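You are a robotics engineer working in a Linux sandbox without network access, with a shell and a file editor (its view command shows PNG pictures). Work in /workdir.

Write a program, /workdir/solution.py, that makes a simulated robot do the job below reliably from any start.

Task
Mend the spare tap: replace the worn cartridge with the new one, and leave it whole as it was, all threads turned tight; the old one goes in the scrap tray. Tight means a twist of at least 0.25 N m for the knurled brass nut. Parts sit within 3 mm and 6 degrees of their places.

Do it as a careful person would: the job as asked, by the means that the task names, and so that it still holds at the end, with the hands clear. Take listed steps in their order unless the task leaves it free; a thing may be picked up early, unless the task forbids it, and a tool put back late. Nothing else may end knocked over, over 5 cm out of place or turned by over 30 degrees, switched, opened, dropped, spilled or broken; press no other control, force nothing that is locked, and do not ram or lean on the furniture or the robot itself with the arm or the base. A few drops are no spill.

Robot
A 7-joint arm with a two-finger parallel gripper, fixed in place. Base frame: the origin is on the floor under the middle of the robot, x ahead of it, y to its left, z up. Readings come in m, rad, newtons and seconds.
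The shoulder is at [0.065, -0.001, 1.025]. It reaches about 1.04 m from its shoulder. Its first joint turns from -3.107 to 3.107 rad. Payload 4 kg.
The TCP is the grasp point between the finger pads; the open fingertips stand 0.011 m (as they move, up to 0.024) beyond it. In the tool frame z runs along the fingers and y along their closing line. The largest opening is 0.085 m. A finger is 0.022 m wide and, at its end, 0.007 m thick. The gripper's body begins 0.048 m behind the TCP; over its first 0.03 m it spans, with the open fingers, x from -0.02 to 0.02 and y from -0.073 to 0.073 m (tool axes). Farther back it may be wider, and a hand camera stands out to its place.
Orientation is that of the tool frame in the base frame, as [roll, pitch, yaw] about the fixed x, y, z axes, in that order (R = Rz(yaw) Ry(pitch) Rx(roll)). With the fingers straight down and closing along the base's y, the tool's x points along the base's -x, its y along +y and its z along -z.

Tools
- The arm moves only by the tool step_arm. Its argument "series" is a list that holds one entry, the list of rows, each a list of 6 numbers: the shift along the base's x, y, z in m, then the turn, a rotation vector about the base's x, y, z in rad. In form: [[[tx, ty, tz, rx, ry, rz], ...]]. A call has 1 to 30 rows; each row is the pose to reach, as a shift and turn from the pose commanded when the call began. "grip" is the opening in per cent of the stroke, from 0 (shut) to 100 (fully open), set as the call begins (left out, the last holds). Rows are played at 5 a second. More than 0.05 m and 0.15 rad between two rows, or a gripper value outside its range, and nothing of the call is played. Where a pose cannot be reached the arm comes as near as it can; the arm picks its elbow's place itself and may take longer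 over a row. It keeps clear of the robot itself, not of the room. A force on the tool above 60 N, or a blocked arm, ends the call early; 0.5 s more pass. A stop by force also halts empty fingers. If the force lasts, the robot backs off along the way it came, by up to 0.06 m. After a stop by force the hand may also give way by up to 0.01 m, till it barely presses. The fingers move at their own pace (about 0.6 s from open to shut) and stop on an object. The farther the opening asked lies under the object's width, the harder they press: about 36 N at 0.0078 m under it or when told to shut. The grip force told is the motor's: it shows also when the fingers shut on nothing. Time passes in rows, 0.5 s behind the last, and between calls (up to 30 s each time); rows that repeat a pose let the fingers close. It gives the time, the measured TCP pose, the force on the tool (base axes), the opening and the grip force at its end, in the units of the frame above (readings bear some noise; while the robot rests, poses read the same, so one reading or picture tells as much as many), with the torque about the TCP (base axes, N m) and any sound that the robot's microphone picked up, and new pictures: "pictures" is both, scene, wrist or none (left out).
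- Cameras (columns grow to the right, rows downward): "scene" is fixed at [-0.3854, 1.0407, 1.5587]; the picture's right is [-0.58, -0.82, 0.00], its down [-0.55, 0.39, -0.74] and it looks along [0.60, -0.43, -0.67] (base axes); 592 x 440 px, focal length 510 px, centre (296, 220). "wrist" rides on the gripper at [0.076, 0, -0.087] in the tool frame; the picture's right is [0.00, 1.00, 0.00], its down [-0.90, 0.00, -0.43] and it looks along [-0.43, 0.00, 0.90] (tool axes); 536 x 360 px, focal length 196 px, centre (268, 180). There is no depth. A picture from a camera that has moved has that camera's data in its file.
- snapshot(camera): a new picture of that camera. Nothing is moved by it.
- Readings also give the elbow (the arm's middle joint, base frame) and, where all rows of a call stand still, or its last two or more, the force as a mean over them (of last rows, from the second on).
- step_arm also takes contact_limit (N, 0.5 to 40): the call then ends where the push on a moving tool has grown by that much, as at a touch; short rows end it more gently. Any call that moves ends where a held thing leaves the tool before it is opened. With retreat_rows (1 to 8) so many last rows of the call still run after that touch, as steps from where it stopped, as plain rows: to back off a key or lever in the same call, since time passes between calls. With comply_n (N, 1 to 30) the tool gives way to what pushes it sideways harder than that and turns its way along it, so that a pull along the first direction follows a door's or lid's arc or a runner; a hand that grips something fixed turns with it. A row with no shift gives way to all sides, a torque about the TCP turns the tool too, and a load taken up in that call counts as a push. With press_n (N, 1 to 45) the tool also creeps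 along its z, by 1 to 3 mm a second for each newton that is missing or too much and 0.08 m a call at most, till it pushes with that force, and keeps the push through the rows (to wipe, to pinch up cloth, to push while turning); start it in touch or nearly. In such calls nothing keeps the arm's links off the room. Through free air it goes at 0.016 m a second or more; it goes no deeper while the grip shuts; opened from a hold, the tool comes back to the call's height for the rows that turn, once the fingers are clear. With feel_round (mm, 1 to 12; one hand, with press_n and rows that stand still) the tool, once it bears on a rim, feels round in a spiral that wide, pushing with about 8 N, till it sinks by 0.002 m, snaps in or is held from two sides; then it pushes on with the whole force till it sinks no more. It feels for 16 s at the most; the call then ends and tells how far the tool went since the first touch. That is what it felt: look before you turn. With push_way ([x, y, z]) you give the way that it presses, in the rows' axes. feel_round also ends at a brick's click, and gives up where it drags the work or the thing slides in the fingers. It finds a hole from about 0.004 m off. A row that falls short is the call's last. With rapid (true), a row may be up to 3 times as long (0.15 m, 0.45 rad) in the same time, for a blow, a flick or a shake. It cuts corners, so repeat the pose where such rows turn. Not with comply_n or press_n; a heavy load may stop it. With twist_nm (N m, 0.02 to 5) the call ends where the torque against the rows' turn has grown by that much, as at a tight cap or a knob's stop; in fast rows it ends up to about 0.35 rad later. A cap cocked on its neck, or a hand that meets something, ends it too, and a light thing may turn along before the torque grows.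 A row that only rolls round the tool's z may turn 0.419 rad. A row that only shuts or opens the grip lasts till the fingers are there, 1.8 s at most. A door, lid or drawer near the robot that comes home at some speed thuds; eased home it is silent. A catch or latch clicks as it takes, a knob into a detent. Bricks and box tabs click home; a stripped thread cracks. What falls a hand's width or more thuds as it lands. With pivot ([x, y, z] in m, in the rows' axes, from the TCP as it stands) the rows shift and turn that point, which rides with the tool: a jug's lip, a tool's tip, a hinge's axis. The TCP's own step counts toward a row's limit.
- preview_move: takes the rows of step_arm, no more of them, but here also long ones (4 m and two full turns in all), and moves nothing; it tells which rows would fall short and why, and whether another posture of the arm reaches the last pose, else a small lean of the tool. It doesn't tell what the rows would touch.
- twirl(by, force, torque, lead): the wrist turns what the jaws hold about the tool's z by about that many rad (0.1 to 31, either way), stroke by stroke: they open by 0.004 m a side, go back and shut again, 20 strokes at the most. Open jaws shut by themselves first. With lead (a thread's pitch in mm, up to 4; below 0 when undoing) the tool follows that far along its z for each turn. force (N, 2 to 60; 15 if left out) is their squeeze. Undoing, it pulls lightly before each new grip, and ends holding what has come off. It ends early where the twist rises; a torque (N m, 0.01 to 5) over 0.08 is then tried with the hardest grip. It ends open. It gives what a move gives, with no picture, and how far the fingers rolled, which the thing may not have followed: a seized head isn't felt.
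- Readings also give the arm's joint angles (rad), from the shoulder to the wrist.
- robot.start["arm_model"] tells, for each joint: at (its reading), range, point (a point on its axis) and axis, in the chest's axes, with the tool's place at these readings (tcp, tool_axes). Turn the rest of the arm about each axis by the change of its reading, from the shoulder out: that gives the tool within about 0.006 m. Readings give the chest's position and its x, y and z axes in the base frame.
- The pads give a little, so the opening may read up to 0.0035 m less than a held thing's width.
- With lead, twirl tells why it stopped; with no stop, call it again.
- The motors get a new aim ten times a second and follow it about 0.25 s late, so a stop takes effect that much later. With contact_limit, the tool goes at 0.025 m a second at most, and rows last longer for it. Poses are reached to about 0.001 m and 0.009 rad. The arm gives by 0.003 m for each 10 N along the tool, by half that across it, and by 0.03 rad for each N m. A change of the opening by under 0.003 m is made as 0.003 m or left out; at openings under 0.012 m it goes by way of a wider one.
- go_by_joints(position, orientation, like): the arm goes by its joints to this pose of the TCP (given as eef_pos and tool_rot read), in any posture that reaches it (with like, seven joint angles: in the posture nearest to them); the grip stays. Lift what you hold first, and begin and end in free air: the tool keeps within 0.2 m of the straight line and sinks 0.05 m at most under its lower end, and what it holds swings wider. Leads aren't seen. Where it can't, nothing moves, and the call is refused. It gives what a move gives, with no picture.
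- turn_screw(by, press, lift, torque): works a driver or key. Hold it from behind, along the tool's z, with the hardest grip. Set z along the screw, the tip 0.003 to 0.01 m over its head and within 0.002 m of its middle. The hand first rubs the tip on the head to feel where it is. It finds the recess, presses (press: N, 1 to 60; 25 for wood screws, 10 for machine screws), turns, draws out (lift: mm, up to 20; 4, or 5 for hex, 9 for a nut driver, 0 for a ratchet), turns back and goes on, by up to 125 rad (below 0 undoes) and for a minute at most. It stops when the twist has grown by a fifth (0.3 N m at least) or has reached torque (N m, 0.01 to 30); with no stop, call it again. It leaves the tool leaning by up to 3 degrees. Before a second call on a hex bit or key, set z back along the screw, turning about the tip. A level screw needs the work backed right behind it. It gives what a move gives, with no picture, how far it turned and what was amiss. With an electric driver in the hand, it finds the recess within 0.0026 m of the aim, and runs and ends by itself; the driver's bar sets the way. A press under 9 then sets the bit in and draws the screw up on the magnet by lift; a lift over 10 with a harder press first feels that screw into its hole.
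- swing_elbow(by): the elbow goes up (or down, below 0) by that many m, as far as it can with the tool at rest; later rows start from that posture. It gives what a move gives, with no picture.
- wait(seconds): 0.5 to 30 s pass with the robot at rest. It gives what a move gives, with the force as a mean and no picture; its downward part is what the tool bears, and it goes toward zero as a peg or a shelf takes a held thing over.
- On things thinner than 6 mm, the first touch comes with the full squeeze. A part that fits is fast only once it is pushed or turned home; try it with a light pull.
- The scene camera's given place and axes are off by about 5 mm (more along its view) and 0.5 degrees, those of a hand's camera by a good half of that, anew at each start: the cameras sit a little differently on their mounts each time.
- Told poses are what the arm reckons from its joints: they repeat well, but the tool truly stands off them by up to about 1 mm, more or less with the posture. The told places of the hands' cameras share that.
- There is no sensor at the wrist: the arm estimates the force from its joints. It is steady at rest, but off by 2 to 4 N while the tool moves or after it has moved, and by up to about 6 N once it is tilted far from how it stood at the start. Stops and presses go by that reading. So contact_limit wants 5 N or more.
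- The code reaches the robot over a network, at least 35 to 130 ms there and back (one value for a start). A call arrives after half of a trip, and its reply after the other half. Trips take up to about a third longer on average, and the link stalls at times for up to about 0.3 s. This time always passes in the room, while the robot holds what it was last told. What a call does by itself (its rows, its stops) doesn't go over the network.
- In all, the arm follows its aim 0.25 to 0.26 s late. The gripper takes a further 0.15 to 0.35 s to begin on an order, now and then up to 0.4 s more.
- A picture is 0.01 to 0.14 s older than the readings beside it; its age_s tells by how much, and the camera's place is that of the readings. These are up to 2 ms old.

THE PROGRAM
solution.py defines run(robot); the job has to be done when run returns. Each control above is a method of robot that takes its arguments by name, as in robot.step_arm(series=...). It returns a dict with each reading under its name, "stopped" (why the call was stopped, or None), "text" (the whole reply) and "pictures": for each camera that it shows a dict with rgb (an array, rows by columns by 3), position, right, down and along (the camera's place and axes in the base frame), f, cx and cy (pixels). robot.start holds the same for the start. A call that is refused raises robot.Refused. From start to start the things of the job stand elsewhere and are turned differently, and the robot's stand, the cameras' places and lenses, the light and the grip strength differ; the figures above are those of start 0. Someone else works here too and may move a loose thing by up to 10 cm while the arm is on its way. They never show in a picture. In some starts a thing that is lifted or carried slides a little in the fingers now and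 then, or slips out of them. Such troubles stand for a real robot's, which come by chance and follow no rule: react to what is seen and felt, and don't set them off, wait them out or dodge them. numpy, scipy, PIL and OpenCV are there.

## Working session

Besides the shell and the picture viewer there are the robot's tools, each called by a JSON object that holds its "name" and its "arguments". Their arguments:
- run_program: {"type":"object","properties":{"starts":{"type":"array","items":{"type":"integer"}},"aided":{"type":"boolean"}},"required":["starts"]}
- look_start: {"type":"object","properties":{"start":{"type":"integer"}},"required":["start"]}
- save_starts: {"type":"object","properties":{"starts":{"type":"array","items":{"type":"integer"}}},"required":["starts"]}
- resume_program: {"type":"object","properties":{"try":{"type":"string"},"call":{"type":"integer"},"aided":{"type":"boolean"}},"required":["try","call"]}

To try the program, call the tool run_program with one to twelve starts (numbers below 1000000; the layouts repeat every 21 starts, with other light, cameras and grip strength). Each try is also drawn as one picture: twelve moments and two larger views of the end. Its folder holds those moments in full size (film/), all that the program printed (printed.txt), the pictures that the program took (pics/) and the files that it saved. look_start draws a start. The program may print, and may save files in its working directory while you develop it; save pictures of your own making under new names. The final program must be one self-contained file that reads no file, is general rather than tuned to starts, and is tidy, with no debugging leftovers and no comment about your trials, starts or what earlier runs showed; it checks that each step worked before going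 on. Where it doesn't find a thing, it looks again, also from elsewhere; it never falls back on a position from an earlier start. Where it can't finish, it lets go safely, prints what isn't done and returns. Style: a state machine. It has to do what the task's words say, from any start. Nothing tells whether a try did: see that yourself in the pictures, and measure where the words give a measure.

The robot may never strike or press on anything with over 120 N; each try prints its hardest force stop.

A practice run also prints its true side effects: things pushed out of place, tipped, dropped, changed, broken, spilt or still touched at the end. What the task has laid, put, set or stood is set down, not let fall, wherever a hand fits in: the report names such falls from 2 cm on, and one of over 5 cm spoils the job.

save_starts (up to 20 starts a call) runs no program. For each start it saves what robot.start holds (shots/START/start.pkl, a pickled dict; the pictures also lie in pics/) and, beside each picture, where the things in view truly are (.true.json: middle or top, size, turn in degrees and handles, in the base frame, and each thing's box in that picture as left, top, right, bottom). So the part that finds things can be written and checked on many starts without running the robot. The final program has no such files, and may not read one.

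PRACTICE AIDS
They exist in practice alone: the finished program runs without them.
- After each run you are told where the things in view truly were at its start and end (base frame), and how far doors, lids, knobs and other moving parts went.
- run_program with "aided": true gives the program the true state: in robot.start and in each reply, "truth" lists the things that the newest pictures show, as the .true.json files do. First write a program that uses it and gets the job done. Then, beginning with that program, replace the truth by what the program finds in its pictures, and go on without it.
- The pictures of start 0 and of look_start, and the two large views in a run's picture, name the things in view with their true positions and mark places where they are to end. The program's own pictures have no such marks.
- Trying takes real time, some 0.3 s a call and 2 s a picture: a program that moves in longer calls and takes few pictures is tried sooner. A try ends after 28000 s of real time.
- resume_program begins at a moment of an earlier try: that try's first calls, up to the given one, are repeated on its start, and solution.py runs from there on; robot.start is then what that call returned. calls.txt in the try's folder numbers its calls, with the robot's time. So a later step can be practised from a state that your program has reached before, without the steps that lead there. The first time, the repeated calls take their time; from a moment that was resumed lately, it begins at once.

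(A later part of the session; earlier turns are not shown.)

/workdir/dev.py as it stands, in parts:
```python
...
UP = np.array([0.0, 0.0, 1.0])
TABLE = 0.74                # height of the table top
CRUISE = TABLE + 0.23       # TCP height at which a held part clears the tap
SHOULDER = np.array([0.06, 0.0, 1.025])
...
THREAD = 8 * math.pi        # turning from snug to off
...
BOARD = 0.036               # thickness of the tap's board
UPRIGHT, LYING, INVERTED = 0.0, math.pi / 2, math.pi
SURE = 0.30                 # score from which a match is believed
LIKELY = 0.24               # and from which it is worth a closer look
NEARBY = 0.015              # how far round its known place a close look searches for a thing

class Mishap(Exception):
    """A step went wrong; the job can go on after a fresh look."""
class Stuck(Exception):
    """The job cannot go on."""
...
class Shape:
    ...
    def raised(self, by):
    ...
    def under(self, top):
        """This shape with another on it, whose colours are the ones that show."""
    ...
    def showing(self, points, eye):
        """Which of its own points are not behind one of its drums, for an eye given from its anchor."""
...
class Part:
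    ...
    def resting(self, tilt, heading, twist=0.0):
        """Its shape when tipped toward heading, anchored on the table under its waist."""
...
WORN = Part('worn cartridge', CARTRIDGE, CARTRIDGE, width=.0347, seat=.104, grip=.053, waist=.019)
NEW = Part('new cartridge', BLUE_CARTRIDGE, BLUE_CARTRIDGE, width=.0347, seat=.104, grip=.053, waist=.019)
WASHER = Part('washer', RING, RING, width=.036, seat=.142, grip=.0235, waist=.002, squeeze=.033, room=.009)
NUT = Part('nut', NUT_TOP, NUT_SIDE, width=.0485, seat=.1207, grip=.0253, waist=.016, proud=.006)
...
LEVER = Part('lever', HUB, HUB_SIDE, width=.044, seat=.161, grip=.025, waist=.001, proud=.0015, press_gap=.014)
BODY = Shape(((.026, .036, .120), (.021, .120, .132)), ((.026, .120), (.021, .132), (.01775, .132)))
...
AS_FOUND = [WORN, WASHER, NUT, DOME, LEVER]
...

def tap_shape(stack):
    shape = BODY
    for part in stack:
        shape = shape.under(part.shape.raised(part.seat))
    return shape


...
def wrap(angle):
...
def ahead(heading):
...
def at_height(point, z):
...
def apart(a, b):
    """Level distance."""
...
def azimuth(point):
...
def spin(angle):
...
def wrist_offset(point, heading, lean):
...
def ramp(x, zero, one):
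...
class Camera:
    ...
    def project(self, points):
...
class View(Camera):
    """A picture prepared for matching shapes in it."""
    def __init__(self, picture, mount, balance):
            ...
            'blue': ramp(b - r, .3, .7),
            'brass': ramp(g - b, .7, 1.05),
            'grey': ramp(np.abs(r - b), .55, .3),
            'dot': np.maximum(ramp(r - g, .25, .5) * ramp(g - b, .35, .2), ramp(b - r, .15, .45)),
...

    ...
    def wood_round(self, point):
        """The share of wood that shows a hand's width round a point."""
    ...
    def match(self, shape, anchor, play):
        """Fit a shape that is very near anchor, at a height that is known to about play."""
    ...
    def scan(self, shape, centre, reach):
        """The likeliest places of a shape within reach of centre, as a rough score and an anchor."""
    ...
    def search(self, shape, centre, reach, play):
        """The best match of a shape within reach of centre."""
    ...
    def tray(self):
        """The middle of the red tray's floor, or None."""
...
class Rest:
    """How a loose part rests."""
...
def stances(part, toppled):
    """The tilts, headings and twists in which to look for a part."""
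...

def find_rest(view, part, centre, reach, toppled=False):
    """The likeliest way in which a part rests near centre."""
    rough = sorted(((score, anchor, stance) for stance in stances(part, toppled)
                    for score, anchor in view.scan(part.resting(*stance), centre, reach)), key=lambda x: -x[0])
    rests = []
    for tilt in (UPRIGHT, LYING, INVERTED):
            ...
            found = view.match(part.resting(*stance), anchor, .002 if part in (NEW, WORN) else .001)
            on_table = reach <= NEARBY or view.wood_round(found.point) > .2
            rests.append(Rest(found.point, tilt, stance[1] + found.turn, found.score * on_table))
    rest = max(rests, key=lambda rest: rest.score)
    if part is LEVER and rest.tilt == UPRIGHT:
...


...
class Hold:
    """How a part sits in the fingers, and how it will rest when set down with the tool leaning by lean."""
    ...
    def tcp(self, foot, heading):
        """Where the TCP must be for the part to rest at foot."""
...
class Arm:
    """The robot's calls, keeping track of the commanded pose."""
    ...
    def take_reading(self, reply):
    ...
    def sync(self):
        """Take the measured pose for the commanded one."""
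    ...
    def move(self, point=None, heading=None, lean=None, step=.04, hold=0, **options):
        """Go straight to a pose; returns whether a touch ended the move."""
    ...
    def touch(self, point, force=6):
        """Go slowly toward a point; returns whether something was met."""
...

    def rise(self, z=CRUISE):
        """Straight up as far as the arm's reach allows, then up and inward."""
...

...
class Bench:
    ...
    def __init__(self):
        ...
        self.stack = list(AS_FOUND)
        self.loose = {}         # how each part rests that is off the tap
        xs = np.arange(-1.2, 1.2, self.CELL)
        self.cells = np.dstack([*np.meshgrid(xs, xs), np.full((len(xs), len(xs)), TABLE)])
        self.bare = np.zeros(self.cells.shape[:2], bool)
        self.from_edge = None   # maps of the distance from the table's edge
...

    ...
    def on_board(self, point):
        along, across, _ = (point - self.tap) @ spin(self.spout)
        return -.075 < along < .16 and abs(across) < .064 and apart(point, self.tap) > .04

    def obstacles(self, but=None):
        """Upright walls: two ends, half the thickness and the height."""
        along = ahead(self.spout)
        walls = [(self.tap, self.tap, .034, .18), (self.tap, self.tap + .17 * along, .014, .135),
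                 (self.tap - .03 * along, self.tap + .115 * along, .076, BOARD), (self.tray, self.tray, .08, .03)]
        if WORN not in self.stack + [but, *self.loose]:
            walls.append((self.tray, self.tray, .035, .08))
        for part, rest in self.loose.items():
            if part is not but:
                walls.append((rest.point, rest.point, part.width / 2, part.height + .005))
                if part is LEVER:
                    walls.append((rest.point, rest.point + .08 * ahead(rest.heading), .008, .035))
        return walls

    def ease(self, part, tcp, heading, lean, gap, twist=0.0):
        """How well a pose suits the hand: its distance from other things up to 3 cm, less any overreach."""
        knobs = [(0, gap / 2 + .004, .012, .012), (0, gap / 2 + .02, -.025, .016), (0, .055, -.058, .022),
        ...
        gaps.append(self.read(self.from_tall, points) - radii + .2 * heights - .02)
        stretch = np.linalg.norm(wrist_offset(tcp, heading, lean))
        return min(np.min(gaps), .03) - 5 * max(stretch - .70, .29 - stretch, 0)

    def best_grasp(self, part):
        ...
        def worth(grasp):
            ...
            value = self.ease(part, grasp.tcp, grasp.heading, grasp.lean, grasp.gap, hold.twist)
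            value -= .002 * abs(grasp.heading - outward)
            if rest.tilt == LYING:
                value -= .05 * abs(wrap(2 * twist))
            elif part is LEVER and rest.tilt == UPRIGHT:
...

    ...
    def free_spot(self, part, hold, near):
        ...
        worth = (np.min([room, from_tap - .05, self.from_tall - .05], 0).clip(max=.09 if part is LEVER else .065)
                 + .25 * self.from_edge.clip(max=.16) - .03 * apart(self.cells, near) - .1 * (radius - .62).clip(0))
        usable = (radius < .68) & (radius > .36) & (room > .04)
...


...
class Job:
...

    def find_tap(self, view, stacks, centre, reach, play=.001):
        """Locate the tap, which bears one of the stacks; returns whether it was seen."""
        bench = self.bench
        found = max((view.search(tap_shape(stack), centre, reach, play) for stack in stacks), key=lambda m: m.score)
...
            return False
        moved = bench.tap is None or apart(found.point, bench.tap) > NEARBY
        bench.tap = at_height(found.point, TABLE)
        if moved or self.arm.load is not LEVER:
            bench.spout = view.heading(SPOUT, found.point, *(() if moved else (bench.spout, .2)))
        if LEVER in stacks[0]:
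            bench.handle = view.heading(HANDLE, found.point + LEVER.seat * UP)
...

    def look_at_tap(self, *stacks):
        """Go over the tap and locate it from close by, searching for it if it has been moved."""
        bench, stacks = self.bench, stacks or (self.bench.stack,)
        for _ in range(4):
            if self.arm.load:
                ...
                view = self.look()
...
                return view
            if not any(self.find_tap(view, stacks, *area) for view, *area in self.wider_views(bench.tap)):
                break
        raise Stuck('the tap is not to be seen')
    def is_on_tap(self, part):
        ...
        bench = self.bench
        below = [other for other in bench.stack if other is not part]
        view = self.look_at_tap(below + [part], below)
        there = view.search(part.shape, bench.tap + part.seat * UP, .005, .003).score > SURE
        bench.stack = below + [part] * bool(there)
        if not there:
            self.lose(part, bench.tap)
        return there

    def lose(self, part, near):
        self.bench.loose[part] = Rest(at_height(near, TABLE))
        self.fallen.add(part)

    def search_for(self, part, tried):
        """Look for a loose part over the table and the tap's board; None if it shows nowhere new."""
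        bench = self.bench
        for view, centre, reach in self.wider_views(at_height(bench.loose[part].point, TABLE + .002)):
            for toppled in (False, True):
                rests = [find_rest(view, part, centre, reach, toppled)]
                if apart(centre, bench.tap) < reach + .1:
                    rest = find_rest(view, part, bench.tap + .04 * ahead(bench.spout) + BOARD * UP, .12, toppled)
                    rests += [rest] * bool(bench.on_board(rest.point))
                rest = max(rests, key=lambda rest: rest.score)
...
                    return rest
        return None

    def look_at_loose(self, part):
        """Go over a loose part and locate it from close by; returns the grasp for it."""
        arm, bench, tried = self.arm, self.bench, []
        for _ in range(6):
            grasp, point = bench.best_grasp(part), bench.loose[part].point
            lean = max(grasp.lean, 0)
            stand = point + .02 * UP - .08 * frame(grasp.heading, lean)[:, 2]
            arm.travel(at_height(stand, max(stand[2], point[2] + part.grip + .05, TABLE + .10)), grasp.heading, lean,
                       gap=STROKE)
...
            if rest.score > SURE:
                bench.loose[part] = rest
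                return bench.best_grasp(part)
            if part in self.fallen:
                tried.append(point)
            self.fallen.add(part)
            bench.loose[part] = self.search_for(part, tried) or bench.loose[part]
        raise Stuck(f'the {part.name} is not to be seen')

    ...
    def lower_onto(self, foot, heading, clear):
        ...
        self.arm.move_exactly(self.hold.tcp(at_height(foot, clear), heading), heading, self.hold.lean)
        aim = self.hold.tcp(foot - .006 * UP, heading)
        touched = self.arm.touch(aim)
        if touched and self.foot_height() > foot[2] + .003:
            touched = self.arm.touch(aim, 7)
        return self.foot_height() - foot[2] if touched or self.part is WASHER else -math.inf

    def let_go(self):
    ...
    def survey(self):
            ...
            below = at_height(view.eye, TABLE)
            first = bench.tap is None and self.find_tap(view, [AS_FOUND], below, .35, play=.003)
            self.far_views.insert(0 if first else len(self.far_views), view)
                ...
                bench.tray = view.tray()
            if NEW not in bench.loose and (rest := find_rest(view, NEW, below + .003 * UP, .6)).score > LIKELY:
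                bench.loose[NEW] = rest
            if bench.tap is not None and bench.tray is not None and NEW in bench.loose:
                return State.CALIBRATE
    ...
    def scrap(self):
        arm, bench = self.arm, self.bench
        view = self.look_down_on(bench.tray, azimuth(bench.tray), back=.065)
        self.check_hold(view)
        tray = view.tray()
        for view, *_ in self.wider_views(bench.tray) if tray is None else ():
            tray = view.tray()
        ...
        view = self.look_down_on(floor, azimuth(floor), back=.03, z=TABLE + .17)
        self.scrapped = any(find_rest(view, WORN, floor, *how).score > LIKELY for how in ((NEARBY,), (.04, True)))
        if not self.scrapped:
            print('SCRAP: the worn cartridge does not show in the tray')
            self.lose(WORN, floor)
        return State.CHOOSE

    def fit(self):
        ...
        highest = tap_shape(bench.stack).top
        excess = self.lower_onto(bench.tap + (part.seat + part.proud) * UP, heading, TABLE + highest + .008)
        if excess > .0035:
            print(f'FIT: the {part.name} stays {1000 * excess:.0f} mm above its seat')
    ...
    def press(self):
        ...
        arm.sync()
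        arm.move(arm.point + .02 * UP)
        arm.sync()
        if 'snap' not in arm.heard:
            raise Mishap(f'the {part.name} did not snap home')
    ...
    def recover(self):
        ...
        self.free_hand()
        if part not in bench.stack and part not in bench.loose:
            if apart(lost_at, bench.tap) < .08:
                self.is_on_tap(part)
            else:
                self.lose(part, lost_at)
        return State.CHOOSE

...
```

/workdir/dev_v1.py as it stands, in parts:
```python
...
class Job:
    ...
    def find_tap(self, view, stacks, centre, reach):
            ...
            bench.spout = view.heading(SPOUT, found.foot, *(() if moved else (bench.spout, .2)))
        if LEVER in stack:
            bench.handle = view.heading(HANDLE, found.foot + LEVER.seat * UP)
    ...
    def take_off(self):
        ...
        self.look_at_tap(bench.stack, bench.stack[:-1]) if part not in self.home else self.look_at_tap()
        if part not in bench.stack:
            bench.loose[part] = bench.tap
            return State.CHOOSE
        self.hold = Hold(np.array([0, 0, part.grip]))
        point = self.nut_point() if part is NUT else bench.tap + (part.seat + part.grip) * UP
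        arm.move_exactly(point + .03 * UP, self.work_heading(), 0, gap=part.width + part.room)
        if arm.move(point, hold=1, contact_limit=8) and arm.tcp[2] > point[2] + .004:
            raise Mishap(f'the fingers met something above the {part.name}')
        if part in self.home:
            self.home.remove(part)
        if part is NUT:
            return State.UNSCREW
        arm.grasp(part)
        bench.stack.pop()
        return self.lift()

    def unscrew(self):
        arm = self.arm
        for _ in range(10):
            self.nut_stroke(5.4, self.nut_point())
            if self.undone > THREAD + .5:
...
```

```bash
cd /workdir && python - <<'E'
s=open('dev.py').read()
def rep(a,b,n=1):
    global s
    assert s.count(a)==n,(s.count(a),a)
    s=s.replace(a,b)
rep("""LIKELY = 0.24               # and from which it is worth a closer look
""","""LIKELY = 0.24               # from which it is worth a closer look
FAINT = 0.18                # and from which it confirms what is already known
""")
rep("""def tap_shape(stack):
    shape = BODY
    for part in stack:
        shape = shape.under(part.shape.raised(part.seat))
    return shape
""","""def tap_shape(stack, proud=0.0):
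    \"\"\"The tap with these parts on it, the last of them by proud above its seat.\"\"\"
    shape = BODY
    for part in stack:
        shape = shape.under(part.shape.raised(part.seat + proud * (part is stack[-1])))
    return shape
""")
rep("""            'brass': ramp(g - b, .7, 1.05),
""","""            'brass': np.maximum(ramp(g - b, .7, 1.05), ramp(rgb[..., 1], 200, 240)),
""")
rep("""def find_rest(view, part, centre, reach, toppled=False):
    \"\"\"The likeliest way in which a part rests near centre.\"\"\"
    rough = sorted(((score, anchor, stance) for stance in stances(part, toppled)
                    for score, anchor in view.scan(part.resting(*stance), centre, reach)), key=lambda x: -x[0])
""","""def find_rest(view, part, centre, reach, toppled=False, credit=lambda point: 1):
    \"\"\"The likeliest way in which a part rests near centre; credit weighs the places.\"\"\"
    rough = sorted(((score * credit(anchor), anchor, stance) for stance in stances(part, toppled)
                    for score, anchor in view.scan(part.resting(*stance), centre, reach)), key=lambda x: -x[0])
""")
rep("""            on_table = reach <= NEARBY or view.wood_round(found.point) > .2
            rests.append(Rest(found.point, tilt, stance[1] + found.turn, found.score * on_table))
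""","""            rests.append(Rest(found.point, tilt, stance[1] + found.turn, found.score * credit(found.point)))
""")
rep("""            if NEW not in bench.loose and (rest := find_rest(view, NEW, below + .003 * UP, .6)).score > LIKELY:
                bench.loose[NEW] = rest
""","""            if NEW not in bench.loose:
                rest = find_rest(view, NEW, below + .003 * UP, .6, credit=lambda point: view.wood_round(point) > .2)
                if rest.score > LIKELY:
                    bench.loose[NEW] = rest
""")
rep("""        self.loose = {}         # how each part rests that is off the tap
""","""        self.loose = {}         # how each part rests that is off the tap
        self.misses = []        # places where the part that is sought has not been found
        self.bumps = []         # headings from which the hand has met something on its way to that part
""")
rep("""        return -.075 < along < .16 and abs(across) < .064 and apart(point, self.tap) > .04
""","""        return -.075 < along < .16 and abs(across) < .064

    def find(self, view, part, centre, reach, toppled):
        \"\"\"The likeliest way in which a part rests near centre, given what else is known.\"\"\"
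        others = [(tap_shape(self.stack), self.tap)]
        others += [(other.shape, rest.point) for other, rest in self.loose.items() if other is not part]

        def credit(point):
            if self.read(self.from_edge, point) == 0 or self.on_board(point) != (point[2] > TABLE + BOARD / 2):
                return 0
            middle = point + part.height / 2 * UP
            hidden = not all(shape.showing(middle[None] - at, view.eye - at)[0] for shape, at in others)
            return .5 ** hidden * .7 ** sum(apart(point, miss) < NEARBY for miss in self.misses)

        return find_rest(view, part, centre, reach, toppled, credit)
""")
rep("""        if WORN not in self.stack + [but, *self.loose]:
            walls.append((self.tray, self.tray, .035, .08))
""","")
rep("""        stretch = np.linalg.norm(wrist_offset(tcp, heading, lean))
        return min(np.min(gaps), .03) - 5 * max(stretch - .70, .29 - stretch, 0)
""","""        room, stretch = np.min(gaps), np.linalg.norm(wrist_offset(tcp, heading, lean))
        return min(room, 4 * room, .03) - 5 * max(stretch - .70, .29 - stretch, 0)
""")
rep('''        """How well a pose suits the hand: its distance from other things up to 3 cm, less any overreach."""''',
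'''        """How well a pose suits the hand: its distance from other things up to 3 cm; a clash or overreach counts hard."""''')
rep("""            value -= .002 * abs(grasp.heading - outward)
""","""            value -= .002 * abs(grasp.heading - outward)
            value -= .03 * sum(abs(wrap(grasp.heading - bump)) < .4 for bump in self.bumps)
""")
rep(".25 * self.from_edge.clip(max=.16)",".25 * self.from_edge.clip(max=.24)")
# tap looks
rep('''    def find_tap(self, view, stacks, centre, reach, play=.001):
        """Locate the tap, which bears one of the stacks; returns whether it was seen."""
        bench = self.bench
        found = max((view.search(tap_shape(stack), centre, reach, play) for stack in stacks), key=lambda m: m.score)
''','''    def find_tap(self, view, centre, reach, doubt=False, play=.001):
        """Locate the tap, whose top part may be proud or gone if there is doubt; returns whether it was seen."""
        bench, stack = self.bench, self.bench.stack
        shapes = [tap_shape(stack)] + ([tap_shape(stack, stack[-1].proud), tap_shape(stack[:-1])] if doubt else [])
        found = max((view.search(shape, centre, reach, play) for shape in shapes), key=lambda match: match.score)
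''')
rep("""        if found.score < (SURE if reach <= NEARBY else LIKELY):
            return False
        moved = bench.tap is None or apart(found.point, bench.tap) > NEARBY
""","""        shift = math.inf if bench.tap is None else apart(found.point, bench.tap)
        if found.score < (LIKELY if reach > NEARBY or shift < .004 else SURE):
            return False
        moved = shift > NEARBY
""")
rep("        if LEVER in stacks[0]:","        if LEVER in stack:")
rep('''    def look_at_tap(self, *stacks):
        """Go over the tap and locate it from close by, searching for it if it has been moved."""
        bench, stacks = self.bench, stacks or (self.bench.stack,)
''','''    def look_at_tap(self, doubt=False):
        """Go over the tap and locate it from close by, searching for it if it has been moved."""
        bench = self.bench
''')
rep("""            if self.find_tap(view, stacks, bench.tap, NEARBY, play=.001 if len(stacks) == 1 else .003):
                return view
            if not any(self.find_tap(view, stacks, *area) for view, *area in self.wider_views(bench.tap)):
""","""            if self.find_tap(view, bench.tap, NEARBY, doubt):
                return view
            if not any(self.find_tap(*area, doubt) for area in self.wider_views(bench.tap)):
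""")
rep("""        below = [other for other in bench.stack if other is not part]
        view = self.look_at_tap(below + [part], below)
        there = view.search(part.shape, bench.tap + part.seat * UP, .005, .003).score > SURE
        bench.stack = below + [part] * bool(there)
        if not there:
            self.lose(part, bench.tap)
        return there

    def lose(self, part, near):
        self.bench.loose[part] = Rest(at_height(near, TABLE))
        self.fallen.add(part)

    def search_for(self, part, tried):
        \"\"\"Look for a loose part over the table and the tap's board; None if it shows nowhere new.\"\"\"
""","""        if part not in bench.stack:
            bench.stack.append(part)
        view = self.look_at_tap(doubt=True)
        if view.search(part.shape, bench.tap + (part.seat + part.proud / 2) * UP, .005, .003).score > SURE:
            return True
        bench.stack.pop()
        self.track_down(part, bench.tap)
        return False

    def track_down(self, part, near):
        \"\"\"Find a part that has got away.\"\"\"
        self.bench.loose[part] = Rest(at_height(near, TABLE))
        self.fallen.add(part)
        self.search_for(part)
        self.look_at_loose(part)
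        self.bench.misses.clear()

    def search_for(self, part):
        \"\"\"Look for a loose part over the table and the tap's board, and note the first likely place.\"\"\"
""")
rep("""                rests = [find_rest(view, part, centre, reach, toppled)]
                if apart(centre, bench.tap) < reach + .1:
                    rest = find_rest(view, part, bench.tap + .04 * ahead(bench.spout) + BOARD * UP, .12, toppled)
                    rests += [rest] * bool(bench.on_board(rest.point))
                rest = max(rests, key=lambda rest: rest.score)
                if rest.score > LIKELY and all(apart(rest.point, point) > NEARBY for point in tried):
                    return rest
        return None
""","""                areas = [(centre, reach)] + [(board, .12)] * bool(apart(centre, board) < reach + .1)
                rest = max((bench.find(view, part, *area, toppled) for area in areas), key=lambda rest: rest.score)
                if rest.score > LIKELY:
                    bench.loose[part] = rest
                    return
        raise Stuck(f'the {part.name} is not to be seen')
""")
rep("""        bench = self.bench
        for view, centre, reach in self.wider_views(at_height""","""        bench = self.bench
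        board = bench.tap + .04 * ahead(bench.spout) + BOARD * UP
        for view, centre, reach in self.wider_views(at_height""")
rep("""        arm, bench, tried = self.arm, self.bench, []
        for _ in range(6):
            grasp, point = bench.best_grasp(part), bench.loose[part].point
            lean = max(grasp.lean, 0)
""","""        arm, bench = self.arm, self.bench
        for _ in range(8):
            grasp, known = bench.best_grasp(part), bench.loose[part]
            point, lean = known.point, max(grasp.lean, 0)
""")
rep("""            rest = find_rest(self.look(), part, point, NEARBY, part in self.fallen)
            if rest.score > SURE:
                bench.loose[part] = rest
                return bench.best_grasp(part)
            if part in self.fallen:
                tried.append(point)
            self.fallen.add(part)
            bench.loose[part] = self.search_for(part, tried) or bench.loose[part]
""","""            rest = bench.find(self.look(), part, point, NEARBY, part in self.fallen)
            if rest.score > (FAINT if apart(rest.point, point) < .004 and rest.tilt == known.tilt else SURE):
                bench.loose[part] = rest
                return bench.best_grasp(part)
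            bench.misses.append(point)
            self.fallen.add(part)
            self.search_for(part)
""")
rep("self.find_tap(view, [AS_FOUND], below, .35, play=.003)","self.find_tap(view, below, .35, play=.003)")
rep("""            self.fallen.add(part)
            raise Mishap(f'the fingers met something above the {part.name}')
        self.fallen.add(part)
        arm.grasp(part, anyhow=rest.tilt == LYING and self.hold.tilt == LYING)
        self.fallen.remove(part)
        del bench.loose[part]
""","""            bench.bumps.append(grasp.heading)
            raise Mishap(f'the fingers met something above the {part.name}')
        bench.misses.append(rest.point)
        arm.grasp(part, anyhow=rest.tilt == LYING and self.hold.tilt == LYING)
        bench.misses, bench.bumps = [], []
        self.fallen.discard(part)
        del bench.loose[part]
""")
rep("""        self.scrapped = any(find_rest(view, WORN, floor, *how).score > LIKELY for how in ((NEARBY,), (.04, True)))
        if not self.scrapped:
            print('SCRAP: the worn cartridge does not show in the tray')
            self.lose(WORN, floor)
        return State.CHOOSE
""","""        bench.loose[WORN] = bench.find(view, WORN, floor, NEARBY, self.hold.toppled)
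        if bench.loose[WORN].score < LIKELY:
            self.track_down(WORN, floor)
        self.scrapped = apart(bench.loose[WORN].point, tray) < .045
        return State.CHOOSE
""")
rep("""        if part not in bench.stack and part not in bench.loose:
            if apart(lost_at, bench.tap) < .08:
                self.is_on_tap(part)
            else:
                self.lose(part, lost_at)
""","""        if part in bench.loose:
            self.fallen.add(part)
        elif part in bench.stack or apart(lost_at, bench.tap) < .08:
            self.is_on_tap(part)
        else:
            self.track_down(part, lost_at)
""")
# feel round
rep("""        aim = self.hold.tcp(foot - .006 * UP, heading)
        touched = self.arm.touch(aim)
        if touched and self.foot_height() > foot[2] + .003:
            touched = self.arm.touch(aim, 7)
        return self.foot_height() - foot[2] if touched or self.part is WASHER else -math.inf
""","""        return self.sink_to(foot[2])

    def sink_to(self, level):
        \"\"\"Lower the held part till it bears; returns how far above level it stays.\"\"\"
        aim = self.arm.point - (self.foot_height() - level + .006) * UP
        touched = self.arm.touch(aim)
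        if touched and self.foot_height() > level + .003:
            touched = self.arm.touch(aim, 7)
        return self.foot_height() - level if touched or self.part is WASHER else -math.inf
""")
rep("""        excess = self.lower_onto(bench.tap + (part.seat + part.proud) * UP, heading, TABLE + highest + .008)
""","""        seat = bench.tap + (part.seat + part.proud) * UP
        excess = self.lower_onto(seat, heading, TABLE + highest + .008)
        if excess > .0035:
            self.arm.feel_for_hole()
            excess = self.foot_height() - seat[2]
""")
rep("""    def rise(self, z=CRUISE):""","""    def feel_for_hole(self):
        \"\"\"Move a held part round on the rim that it bears on till it sinks in.\"\"\"
        self.take_reading(self.robot.step_arm(series=[[[0.0] * 6] * 5], press_n=8, feel_round=4))
        self.sync()

    def rise(self, z=CRUISE):""")
rep("        arm.move(arm.point + .02 * UP)\n        arm.sync()\n","        arm.move(arm.point + .02 * UP, gap=part.press_gap + .008)\n")
open('dev.py','w').write(s)
E
cat > shim.py <<'E'


# ---- practice logging (not part of the final program)
import pickle as _pk, builtins as _bi, io as _io, time as _time
_NM={'lever':'tap lever','dome':'chrome dome','nut':'knurled brass nut','washer':'red washer','worn cartridge':'worn cartridge','new cartridge':'new cartridge'}
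_PARTS={p.name:p for p in AS_FOUND+[NEW]}
_G=dict(n=0,T={},state='',job=None,calls=0,k=0)
def _log(*a):
    with open('log.txt','a') as f: _bi.print(*a,file=f)
def print(*a): _log(*a); _bi.print(str(a[0])[:110])
def _r(x,k=1): return np.round(np.asarray(x,float),k).tolist()
def _true_foot(name):
    t=_G['T'].get(_NM[name])
    if not t: return None
    c=np.array(t['centre'],float)
    if name=='lever' and t['tilt']<20: c+=.032*ahead(math.radians(t['yaw']))
    return at_height(c,t['foot_top_z'][0]),t
def _state_of(j):
    b=j.bench
    return dict(mount=j.mount,balance=j.balance,load=j.arm.load and j.arm.load.name,load_gap=j.arm.load_gap,part=j.part and j.part.name,stack=[x.name for x in b.stack],tap=b.tap,spout=b.spout,handle=b.handle,tray=b.tray,
        loose={k.name:(v.point,v.tilt,v.heading) for k,v in b.loose.items()},hold=j.hold and (j.hold.foot,j.hold.lean,j.hold.twist,j.hold.tilt,j.hold.toppled),
        home=[x.name for x in j.home],undone=j.undone,fallen=[x.name for x in j.fallen],scrapped=j.scrapped)
def _picture(self):
    r=self.robot.snapshot(camera='wrist'); _G['n']+=1; j=_G['job']
    T={t['name']:t for t in r.get('truth') or []}
    for k,t in T.items():
        o=_G.setdefault('O',{}).get(k); c=t.get('centre',t.get('top'))
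        if o is not None and k in('spare tap','scrap','spares insert','tap leaflet') and np.linalg.norm(np.subtract(c,o))>.0025: _log('   MOVED',k,o,c,t['yaw'])
        _G['O'][k]=c
    _G['T']=T; p=r['pictures']['wrist']
    _pk.dump(dict(pic=p,pos=self.tcp,tool=self.tool,gap=self.reply['finger_gap'],truth=r.get('truth'),**_state_of(j)),
        open(f"{_G['n']:03d}_{_G['state']}_{j.part.name.split()[0] if j.part else ''}.pkl",'wb'))
    return p
Arm.picture=_picture
def _wrap(cls,name,after):
    f=getattr(cls,name)
    def g(*a,**k):
        r=f(*a,**k); after(r,*a,**k); return r
    setattr(cls,name,g)
def _state(name):
    f=getattr(Job,name)
    def g(self):
        _G['job']=self; _G['state']=name
        if name!='choose': _log(f"[{self.arm.reply['t']}] {name} {self.part.name if self.part else ''} (pic {_G['n']+1})")
        return f(self)
    setattr(Job,name,g)
for _s in State:
    if _s is not State.END: _state(_s.name.lower())
_wrap(View,'search',lambda r,v,sh,c,reach,*a,**k: _log('   search',round(reach,3),round(float(r.score),2),round(1000*float(apart(r.point,c))),'z',round(r.point[2],4)))
def _tap(r,j,*a,**k):
    t=_G['T'].get('spare tap')
    if r and t:
        y=math.radians(t['yaw']); c=np.array(t['centre'])+.0535*ahead(y)
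        _log('   tap',_r(j.bench.tap[:2],4),'err',_r((j.bench.tap-c)[:2]*1000),'spout err',round(math.degrees(wrap(j.bench.spout-y-math.pi)),1),len(j.bench.stack))
    elif r: _log('   tap',_r(j.bench.tap[:2],4),round(math.degrees(j.bench.spout),1),round(math.degrees(wrap(j.bench.handle-j.bench.spout)),1),len(j.bench.stack))
_wrap(Job,'find_tap',_tap)
_fr=find_rest
def find_rest(view,part,centre,reach,toppled=False,credit=lambda p:1):
    t0=_time.process_time(); r=_fr(view,part,centre,reach,toppled,credit); t=_true_foot(part.name)
    _log('   rest',part.name,round(reach,3),toppled,round(float(r.score),2),_r(r.point,4),round(r.tilt,1),round(math.degrees(r.heading)),*(('err',_r((r.point-t[0])*1000),'tilt',t[1]['tilt'],t[1]['yaw']) if t else ()),round(_time.process_time()-t0,1))
    return r
_mh=measure_hold
def measure_hold(view,part,guess,tcp,tool):
    h,s=_mh(view,part,guess,tcp,tool); t=_true_foot(part.name)
    _log('   hold',round(s,2),'d',_r((h.foot-guess.foot)*1000),_r(np.degrees([h.lean-guess.lean,h.twist])),*(('err',_r(tool.T@(tcp+tool@h.foot-t[0])*1000),'tilt',t[1]['tilt']) if t else ()))
    return h,s
_wrap(Job,'sink_to',lambda r,j,*a: _log('   lowered, excess',round(r*1000,1),'gap',j.arm.reply['finger_gap'],j.arm.reply['finger_force'],'F',j.arm.reply['force']))
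_wrap(Arm,'feel_for_hole',lambda r,a: print('felt '+str(a.reply['t'])+' '+str(a.reply['eef_pos'])+str(a.reply['force'])+' '+' '.join(l for l in a.reply['text'].splitlines() if not l.startswith(('t:','eef','tool_rot','force','moment','finger','joint','elbow','chest','truth')))))
_wrap(Bench,'free_spot',lambda r,b,p,h,n: _log('   spot',_r(r[0],3),'radius',round(float(apart(r[0],SHOULDER)),3),'edge',_r(b.read(b.from_edge,r[0]),3),'tall',_r(b.read(b.from_tall,r[0]),3),'turn',round(r[1]-azimuth(r[0]),2),'ease',_r(b.best_heading(p,h,r[0])[0],3)))
_wrap(Bench,'best_grasp',lambda r,b,p: _log('   grasp turn',round(r.heading-azimuth(r.tcp),2),'lean',round(r.lean,2),'release',round(r.hold.lean,2),'ease',_r(b.ease(p,r.tcp,r.heading,r.lean,r.gap,r.hold.twist),3)))
def _chart(r,b,v):
    im=np.dstack([b.bare*120,(b.from_edge>0)*80,(b.from_tall==0)*255]).astype('u1'); cv2.imwrite('chart.png',im[::-1])
_wrap(Bench,'chart_table',_chart)
_rec=Job.recover
def _recover(j):
    _log('   at',j.arm.reply['eef_pos'],j.arm.reply['finger_gap'],j.arm.reply['finger_force'],(j.arm.reply['stopped'] or '')[:50],[l for l in j.arm.reply['text'].splitlines() if l.startswith('heard')])
    if _G['T']:
        r=j.robot.snapshot(camera='scene'); _log('   ',[(t['centre'],t['yaw'],t['tilt']) for t in r.get('truth') or [] if j.part and t['name']==_NM[j.part.name]])
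    return _rec(j)
Job.recover=_recover
_wrap(View,'tray',lambda r,v: _log('   tray',None if r is None else _r(r,3),_G['T'].get('scrap',{}).get('top','')))
_wrap(Arm,'twirl',lambda r,a,*k: _log('   twirl',k,r,a.reply['t'],[l for l in a.reply['text'].splitlines() if l.startswith(('fingers','stro','heard'))],a.reply['eef_pos'],a.reply['moment']))
_wrap(Arm,'roll',lambda r,a,ang,**k: a.load and _log('   roll',round(ang,2),a.reply['t'],'j',a.reply['joint angles'][2],a.wrist_roll,a.reply['eef_pos'],a.reply['force'],a.reply['moment'][2],a.reply['finger_gap']))
def _play(r,a,*x,**k):
    e=[l for l in a.reply['text'].splitlines() if l.startswith(('heard','out of'))]
    if e: _log('     ',e,k.get('press_n',''),a.reply['eef_pos'])
_wrap(Arm,'play',_play)
_ls=least_squares
def least_squares(*a,**k):
    r=_ls(*a,**k); _log('   cal',_r(r.x[:2],4),_r(r.x[2:]*1000),_r(r.fun[:-6]*.25)); return r
def _insp(r,j):
    t=_true_foot(j.part.name); T=_G['T'].get('spare tap')
    if t and T: _log('   TRUE',t[1]['foot_top_z'],'tilt',t[1]['tilt'],'yaw-tap',round(math.degrees(wrap(math.radians(t[1]['yaw']-T['yaw'])))))
_wrap(Job,'inspect',_insp)
E
cat > restore.py <<'E'


# ---- rebuild a Job from the pictures of an earlier try (practice only)
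import glob as _gl
def _restore(j,run,n):
    L=lambda i:_pk.load(open(_gl.glob(f'/workdir/runs/{run}/{i:03d}_*.pkl')[0],'rb'))
    d=L(n); b=j.bench; P=_PARTS; j.mount,j.balance=d['mount'],d['balance']
    first=[L(i) for i in range(1,8)]; views=[View(x['pic'],j.mount,j.balance) for x in first[:6]]
    b.tap,b.spout=first[6]['tap'],first[6]['spout']; b.tray=d.get('tray') if d.get('tray') is not None else views[0].tray(); b.loose={NEW:Rest(*first[6]['loose']['new cartridge'])}
    b.chart_table(views)
    b.tap,b.spout,b.handle=d['tap'],d['spout'],d['spout']; b.stack=[P[x] for x in d['stack']]; b.loose={P[k]:Rest(*v) for k,v in d['loose'].items()}
    j.part=P[d['part']]; j.hold=d['hold'] and Hold(*d['hold']); j.home=[P[x] for x in d.get('home',d['stack'])]
    j.scrapped=d.get('scrapped',WORN not in b.stack and j.part is not WORN); j.undone=d.get('undone',0 if NUT in b.stack else THREAD); j.fallen={P[x] for x in d.get('fallen',[])}
    if j.scrapped and WORN not in b.loose: b.loose[WORN]=Rest(b.tray)
    if d['load']: j.arm.load=P[d['load']]; j.arm.load_gap=min(j.arm.load.width,d['gap'])
    _G['job']=j
def _go(j,state,until=lambda j,s:False):
    first=Job.survey; Job.survey=lambda self:state
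    ch=Job.choose
    Job.choose=lambda self: State.LEAVE if until(self) else ch(self)
    j.run(); Job.choose=ch; Job.survey=first
E
python - <<'E'
import ast
s=open('/workdir/dev.py').read()
ast.parse(s); print(max(len(l) for l in s.splitlines()))
E
(cat dev.py shim.py restore.py; cat <<'E'
def run(robot):
    j=Job(robot); _restore(j,'020_start56',21); _go(j,State.FIT,lambda j:NEW in j.home)
E
) > solution.py; python tmp/t8.py 020_start61 020_start56 2>&1 | grep pick_up | awk '{printf "%s ",$0}' | cut -c1-1500
```

```text
122
018_pick_up_new.pkl 0.4 7.4 020_pick_up_new.pkl 0.44 0.9 023_pick_up_washer.pkl 0.66 0.4 026_pick_up_nut.pkl 0.67 1.6 027_pick_up_nut.pkl 0.49 0.9 028_pick_up_nut.pkl 0.64 1.1 029_pick_up_nut.pkl 0.5 0.4 030_pick_up_nut.pkl 0.55 1.2 031_pick_up_nut.pkl 0.48 0.7 032_pick_up_nut.pkl 0.53 1.8 033_pick_up_nut.pkl 0.44 0.6 034_pick_up_nut.pkl 0.55 2.0 035_pick_up_nut.pkl 0.42 1.2 036_pick_up_nut.pkl 0.64 0.7 037_pick_up_nut.pkl 0.48 0.3 038_pick_up_nut.pkl 0.5 1.2 039_pick_up_nut.pkl 0.46 1.2 040_pick_up_nut.pkl 0.54 1.9 041_pick_up_nut.pkl 0.44 0.5 042_pick_up_nut.pkl 0.58 2.7 043_pick_up_nut.pkl 0.42 1.9 044_pick_up_nut.pkl 0.61 0.8 045_pick_up_nut.pkl 0.49 0.2 046_pick_up_nut.pkl 0.55 1.2 047_pick_up_nut.pkl 0.47 0.7 048_pick_up_nut.pkl 0.56 2.0 049_pick_up_nut.pkl 0.44 0.5 050_pick_up_nut.pkl 0.55 2.6 051_pick_up_nut.pkl 0.46 1.9 052_pick_up_nut.pkl 0.66 0.9 053_pick_up_nut.pkl 0.48 0.2 054_pick_up_nut.pkl 0.51 1.3 055_pick_up_nut.pkl 0.48 1.0 056_pick_up_nut.pkl 0.55 2.5 057_pick_up_nut.pkl 0.45 0.2 058_pick_up_nut.pkl 0.57 2.6 059_pick_up_nut.pkl 0.44 1.3 060_pick_up_nut.pkl 0.63 0.8 061_pick_up_nut.pkl 0.48 0.1 062_pick_up_nut.pkl 0.5 1.1 063_pick_up_nut.pkl 0.48 1.0 064_pick_up_nut.pkl 0.55 2.2 065_pick_up_nut.pkl 0.45 0.3 066_pick_up_nut.pkl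 0.56 2.8 067_pick_up_nut.pkl 0.42 1.7 018_pick_up_new.pkl 0.42 6.5 020_pick_up_new.pkl 0.4 1.0 026_pick_up_washer.pkl 0.61 1.0 029_pick_up_nut.pkl 0.53 0.3 032_pick_up_dome.pkl 0.3 1.1 033_pick_up_dome.pkl 0.29 1.1 034_pick_up_dome.pk
```

{"name": "resume_program", "arguments": {"try": "020_start56", "call": 191, "aided": true}}

```text
start 56: the program ran to its end; ended at 360 s after 12 calls; force stops 0; side effects: none; picture: runs/021_start56/film.png
truly, at the start (base frame, m): spare tap middle [0.466, 0.505, 0.806], turned -80.0 degrees; new cartridge middle [0.179, 0.727, 0.781], turned -61.0 degrees; chrome dome middle [0.476, 0.452, 0.879], turned -80.0 degrees; tap lever middle [0.47, 0.484, 0.918], turned -80.0 degrees; scrap top [0.593, 0.241, 0.744], turned -45.0 degrees; scrap tray middle [0.593, 0.241, 0.755], turned -45.0 degrees
truly, at the end (base frame, m): spare tap middle [0.466, 0.504, 0.806], turned -80.0 degrees; new cartridge middle [0.475, 0.452, 0.88], turned -49.0 degrees; red washer middle [0.209, 0.631, 0.742], turned -61.0 degrees; knurled brass nut middle [0.616, 0.39, 0.755], turned -173.0 degrees; chrome dome middle [0.328, 0.48, 0.761], turned -8.0 degrees; tap lever middle [0.296, 0.601, 0.756], turned -111.0 degrees; worn cartridge middle [0.597, 0.242, 0.78], turned -156.0 degrees; scrap top [0.593, 0.241, 0.744], turned -45.0 degrees; scrap tray middle [0.593, 0.241, 0.755], turned -45.0 degrees
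Not done: the washer is not home on the tap; the nut is not home on the tap; the dome is not home on the tap;
```

```bash
cd /workdir; cat runs/021_start56/log.txt | cut -c1-200; grep -n "snapshot" runs/020_start52/calls.txt | sed -n 30p
```

```text
   tray [0.591, 0.245, 0.744] 
[343.3] fit new cartridge (pic 1)
   search 0.015 0.54 1 z 0.7399
   tap [0.4752, 0.4528] err [-0.0, 1.5] spout err -0.5 0
   hold 0.52 d [-1.2, -0.1, 3.3] [0.7, 0.0] err [-1.6, 0.4, 0.9] tilt 1
   lowered, excess -1.5 gap 0.0344 32.3 F [0.6, 0.0, 1.6]
[354.5] inspect new cartridge (pic 2)
   search 0.015 0.47 1 z 0.7395
   search 0.015 0.47 1 z 0.7395
   search 0.015 0.39 0 z 0.7399
   tap [0.4756, 0.4523] err [0.3, 1.0] spout err -0.3 1
   search 0.005 0.42 0 z 0.8426
   TRUE [0.844, 0.916] tilt 0 yaw-tap 31
[355.7] leave new cartridge (pic 3)
Not done: the washer is not home on the tap; the nut is not home on the tap; the dome is not home on the tap; the lever is not home on the tap.
303:303 574.7 s snapshot
```

```bash
cd /workdir && (cat dev.py shim.py restore.py; cat <<'E'
_lo=Job.lower_onto
def _off(j,foot,heading,clear):
    _G['k']+=1
    return _lo(j,foot+(.0026*ahead(1.5+2.0*_G['k']) if _G['state']=='fit' else 0),heading,clear)
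Job.lower_onto=_off
def run(robot):
    j=Job(robot); _restore(j,'020_start56',21); _go(j,State.FIT,lambda j:False)
E
) > solution.py
```

```text
(no output)
```

{"name": "resume_program", "arguments": {"try": "020_start56", "call": 191, "aided": true}}

```text
start 56: the program ran to its end; ended at 706 s after 181 calls; force stops 0; side effects: none; picture: runs/022_start56/film.png
truly, at the start (base frame, m): spare tap middle [0.466, 0.505, 0.806], turned -80.0 degrees; new cartridge middle [0.179, 0.727, 0.781], turned -61.0 degrees; chrome dome middle [0.476, 0.452, 0.879], turned -80.0 degrees; tap lever middle [0.47, 0.484, 0.918], turned -80.0 degrees; scrap top [0.593, 0.241, 0.744], turned -45.0 degrees; scrap tray middle [0.593, 0.241, 0.755], turned -45.0 degrees
truly, at the end (base frame, m): spare tap middle [0.466, 0.504, 0.806], turned -80.0 degrees; chrome dome middle [0.475, 0.452, 0.879], turned -72.0 degrees; tap lever middle [0.47, 0.484, 0.918], turned -81.0 degrees; worn cartridge middle [0.597, 0.242, 0.78], turned -156.0 degrees; scrap top [0.593, 0.241, 0.744], turned -45.0 degrees; scrap tray middle [0.593, 0.241, 0.755], turned -45.0 degrees
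PICK_UP: the fingers met something above the lever
felt 685.7 [0.4747, 0.4532, 0.9281][0.6, 1.0, 1.7] mean force: [1.11, 0.44, 5.8] the tool went since the first
The tap is mended.
```

```bash
cd /workdir; cat runs/022_start56/log.txt | grep -v "^   search\|   roll\|   grasp" | cut -c1-330
```

```text
   tray [0.591, 0.245, 0.744] 
[343.3] fit new cartridge (pic 1)
   tap [0.4756, 0.4526] err [0.3, 1.3] spout err -0.5 0
   hold 0.51 d [-1.8, 0.5, 3.2] [0.8, -0.0] err [-1.8, 0.2, 0.8] tilt 1
   lowered, excess -1.3 gap 0.0344 32.3 F [2.8, 1.4, 1.7]
[354.4] inspect new cartridge (pic 2)
   tap [0.475, 0.4518] err [-0.2, 0.5] spout err -0.3 1
   TRUE [0.844, 0.916] tilt 0 yaw-tap 33
[355.6] pick_up washer (pic 3)
   rest washer 0.015 False 0.62 [0.2093, 0.6313, 0.7397] 0.0 0 err [0.3, 0.3, -0.3] tilt 0 -61.0 0.1
[372.9] fit washer (pic 4)
   tap [0.4751, 0.452] err [-0.2, 0.7] spout err -0.7 1
   hold 0.51 d [-1.0, 0.2, 1.0] [-0.7, 0.0] err [-1.0, 0.2, 1.8] tilt 0
   lowered, excess -1.4 gap 0.0348 18.5 F [0.9, 1.3, 0.8]
[386.7] inspect washer (pic 5)
   tap [0.4763, 0.4518] err [1.0, 0.5] spout err 0.2 2
   TRUE [0.882, 0.886] tilt 0 yaw-tap 17
[387.9] pick_up nut (pic 6)
   rest nut 0.015 False 0.57 [0.6155, 0.3901, 0.7386] 0.0 0 err [-0.5, 0.1, -1.4] tilt 0 -173.0 0.2
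[409.0] fit nut (pic 7)
   tap [0.4767, 0.4515] err [1.4, 0.2] spout err -0.3 2
   hold 0.54 d [-1.1, 0.8, 0.1] [0.4, -0.0] err [-1.4, 1.0, 0.7] tilt 0
   lowered, excess 2.2 gap 0.0484 33.3 F [0.0, 0.8, 1.3]
[424.8] tighten nut (pic 8)
   twirl (5, 0.35) False 531.5 ['fingers rolled: 4.992', 'strokes: 4'] [0.4752, 0.452, 0.8857] [0.07, 0.27, -0.1]
   twirl (5, 0.35) True 551.6 ['fingers rolled: 1.676', 'strokes: 3'] [0.4754, 0.4519, 0.8861] [-0.09, 0.12, -0.03]
   twirl (0.5, 0.35) True 568.4 ['fingers rolled: 0.279', 'strokes: 2'] [0.4768, 0.4511, 0.8859] [-0.24, 0.16, -0.05]
[569.4] inspect nut (pic 8)
   tap [0.4754, 0.4523] err [0.1, 1.0] spout err -0.4 3
   TRUE [0.861, 0.89] tilt 0 yaw-tap 89
[575.5] pick_up dome (pic 9)
   rest dome 0.015 False 0.28 [0.3289, 0.4801, 0.7393] 0.0 0 err [0.9, 0.1, -0.7] tilt 0 -8.0 0.2
[595.2] fit dome (pic 10)
   tap [0.4756, 0.4522] err [0.3, 0.9] spout err -0.9 3
   hold 0.49 d [0.1, 0.6, 0.2] [0.1, -0.0] err [-1.1, 0.4, 1.1] tilt 0
   lowered, excess -inf gap 0.0552 33.0 F [1.9, 0.0, 4.5]
[609.9] press dome (pic 11)
      ['heard: snap'] 21 [0.4764, 0.4525, 0.9247]
[623.0] inspect dome (pic 11)
   tap [0.4751, 0.4516] err [-0.2, 0.3] spout err -0.6 4
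   TRUE [0.858, 0.901] tilt 0 yaw-tap 8
[624.4] pick_up lever (pic 12)
   rest lever 0.015 False 0.04 [0.2716, 0.5636, 0.7399] 0.0 -53 err [-75.4, -33.8, -0.1] tilt 0 -112.0 0.1
   rest lever 0.16 False 0.31 [0.3472, 0.597, 0.742] 0.0 70 err [0.2, -0.4, 2.0] tilt 0 -112.0 0.5
   rest lever 0.12 False 0.0 [0.5483, 0.3867, 0.7762] 0.0 138 err [201.3, -210.6, 36.2] tilt 0 -112.0 0.4
   rest lever 0.015 True 0.48 [0.3472, 0.5981, 0.7411] 0.0 67 err [0.2, 0.8, 1.1] tilt 0 -112.0 3.9
PICK_UP: the fingers met something above the lever
   at [0.3473, 0.5982, 0.7971] 0.0624 0.1 stopped in row 1: the force on the tool changed by []
    [([0.359, 0.627, 0.756], -112.0, 0)]
[646.7] recover lever (pic 15)
[650.1] pick_up lever (pic 15)
   rest lever 0.015 True 0.43 [0.3474, 0.5979, 0.7408] 0.0 68 err [0.4, 0.6, 0.8] tilt 0 -112.0 4.2
[670.2] fit lever (pic 16)
   tap [0.4758, 0.4514] err [0.5, 0.1] spout err -0.6 4
   hold 0.51 d [-0.8, 0.4, 0.5] [0.9, 15.7] err [-0.7, 0.7, -0.8] tilt 0
   lowered, excess 13.8 gap 0.0432 32.6 F [1.2, 0.4, 1.2]
felt 685.7 [0.4747, 0.4532, 0.9281][0.6, 1.0, 1.7] mean force: [1.11, 0.44, 5.8] the tool went since the first touch: [-0.0022, 0.0034, -0.0138] stopped in row 5: it sank and bears again, or is held from two sides; the commanded pose is now the measured one
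[686.9] press lever (pic 17)
      ['heard: snap'] 21 [0.4761, 0.4515, 0.9501]
[699.6] inspect lever (pic 17)
   tap [0.4755, 0.4511] err [0.2, -0.2] spout err -0.7 5
   TRUE [0.901, 0.934] tilt 0 yaw-tap -1
[701.8] leave lever (pic 18)
The tap is mended.
```

```bash
cd /workdir && grep -n "pick_up lever" -A9 runs/022_start56/log.txt | grep "grasp\|pick_up"; python pk.py tmp/a.png 2 1 - runs/022_start56/014_* runs/022_start56/015_*; python - <<'E'
import re,glob,numpy as np,collections
S=collections.defaultdict(list)
for f in glob.glob('/workdir/runs/019_*/printed.txt')+glob.glob('/workdir/runs/02*/printed.txt')+glob.glob('/workdir/runs/02*/log.txt'):
    for l in open(f):
        m=re.match(r'\[[\d.]+\] (\w+) (\w*)',l)
        if m: st=m.groups()
        m=re.match(r'   search 0.005 ([\d.]+) \d+ z ([\d.]+)',l)
        if m and st[0]=='inspect': S[st[1]].append((float(m[1]),float(m[2])))
for k,v in S.items(): v=np.array(v); print(k,v.min(0),v.max(0))
E
```

```text
73:[624.4] pick_up lever (pic 12)
74-   grasp turn 0.01 lean 0 release 0 ease 0.03
78-   grasp turn 0.6 lean 0 release 0 ease -0.018
80-   grasp turn 0.6 lean 0 release 0 ease -0.016
85:[650.1] pick_up lever (pic 15)
86-   grasp turn -0.2 lean 0 release 0 ease -0.023
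88-   grasp turn -0.2 lean 0 release 0 ease -0.024
new [0.37   0.8425] [0.47   0.8445]
washer [0.43   0.8802] [0.53   0.8838]
nut [0.41  0.859] [0.6    0.8608]
dome [0.4   0.853] [0.5    0.8571]
lever [0.43   0.9004] [0.54   0.9017]
```

View /workdir/tmp/a.png

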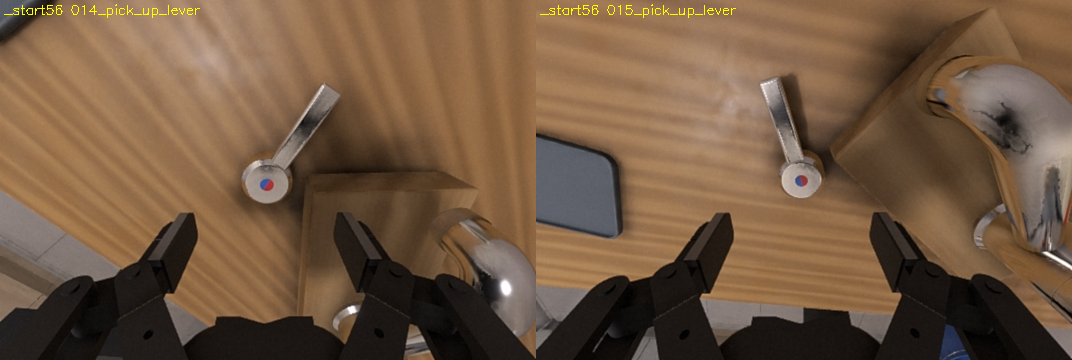

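```bash
cd /workdir && cat > tmp/t11.py <<'E'
import sys,pickle,cv2,glob,numpy as np
sys.path.insert(0,'.')
from dev import *
ims=[]
for f in ('runs/022_start56/014_*','runs/020_start49/027_*','runs/020_start55/034_*'):
    d=pickle.load(open(glob.glob(f)[0],'rb')); v=View(d['pic'],d['mount'],d['balance'])
    im=cv2.resize(d['pic']['rgb'][:,:,::-1],None,fx=2,fy=2)
    P=np.array([[-.075,-.064],[.15,-.064],[.15,.064],[-.075,.064]]); P=np.c_[P,np.full(4,.036)]@spin(d['spout']).T+d['tap']
    cv2.polylines(im,[(v.project(P)*2+.5).round().astype(int)],True,(0,255,0),1)
    ims.append(im[100:720,300:1072] if '55' not in f else im[100:720,:772])
cv2.imwrite('tmp/a.png',cv2.resize(np.hstack(ims),None,fx=.7,fy=.7,interpolation=cv2.INTER_AREA))
E
python tmp/t11.py
```

```text
(no output)
```

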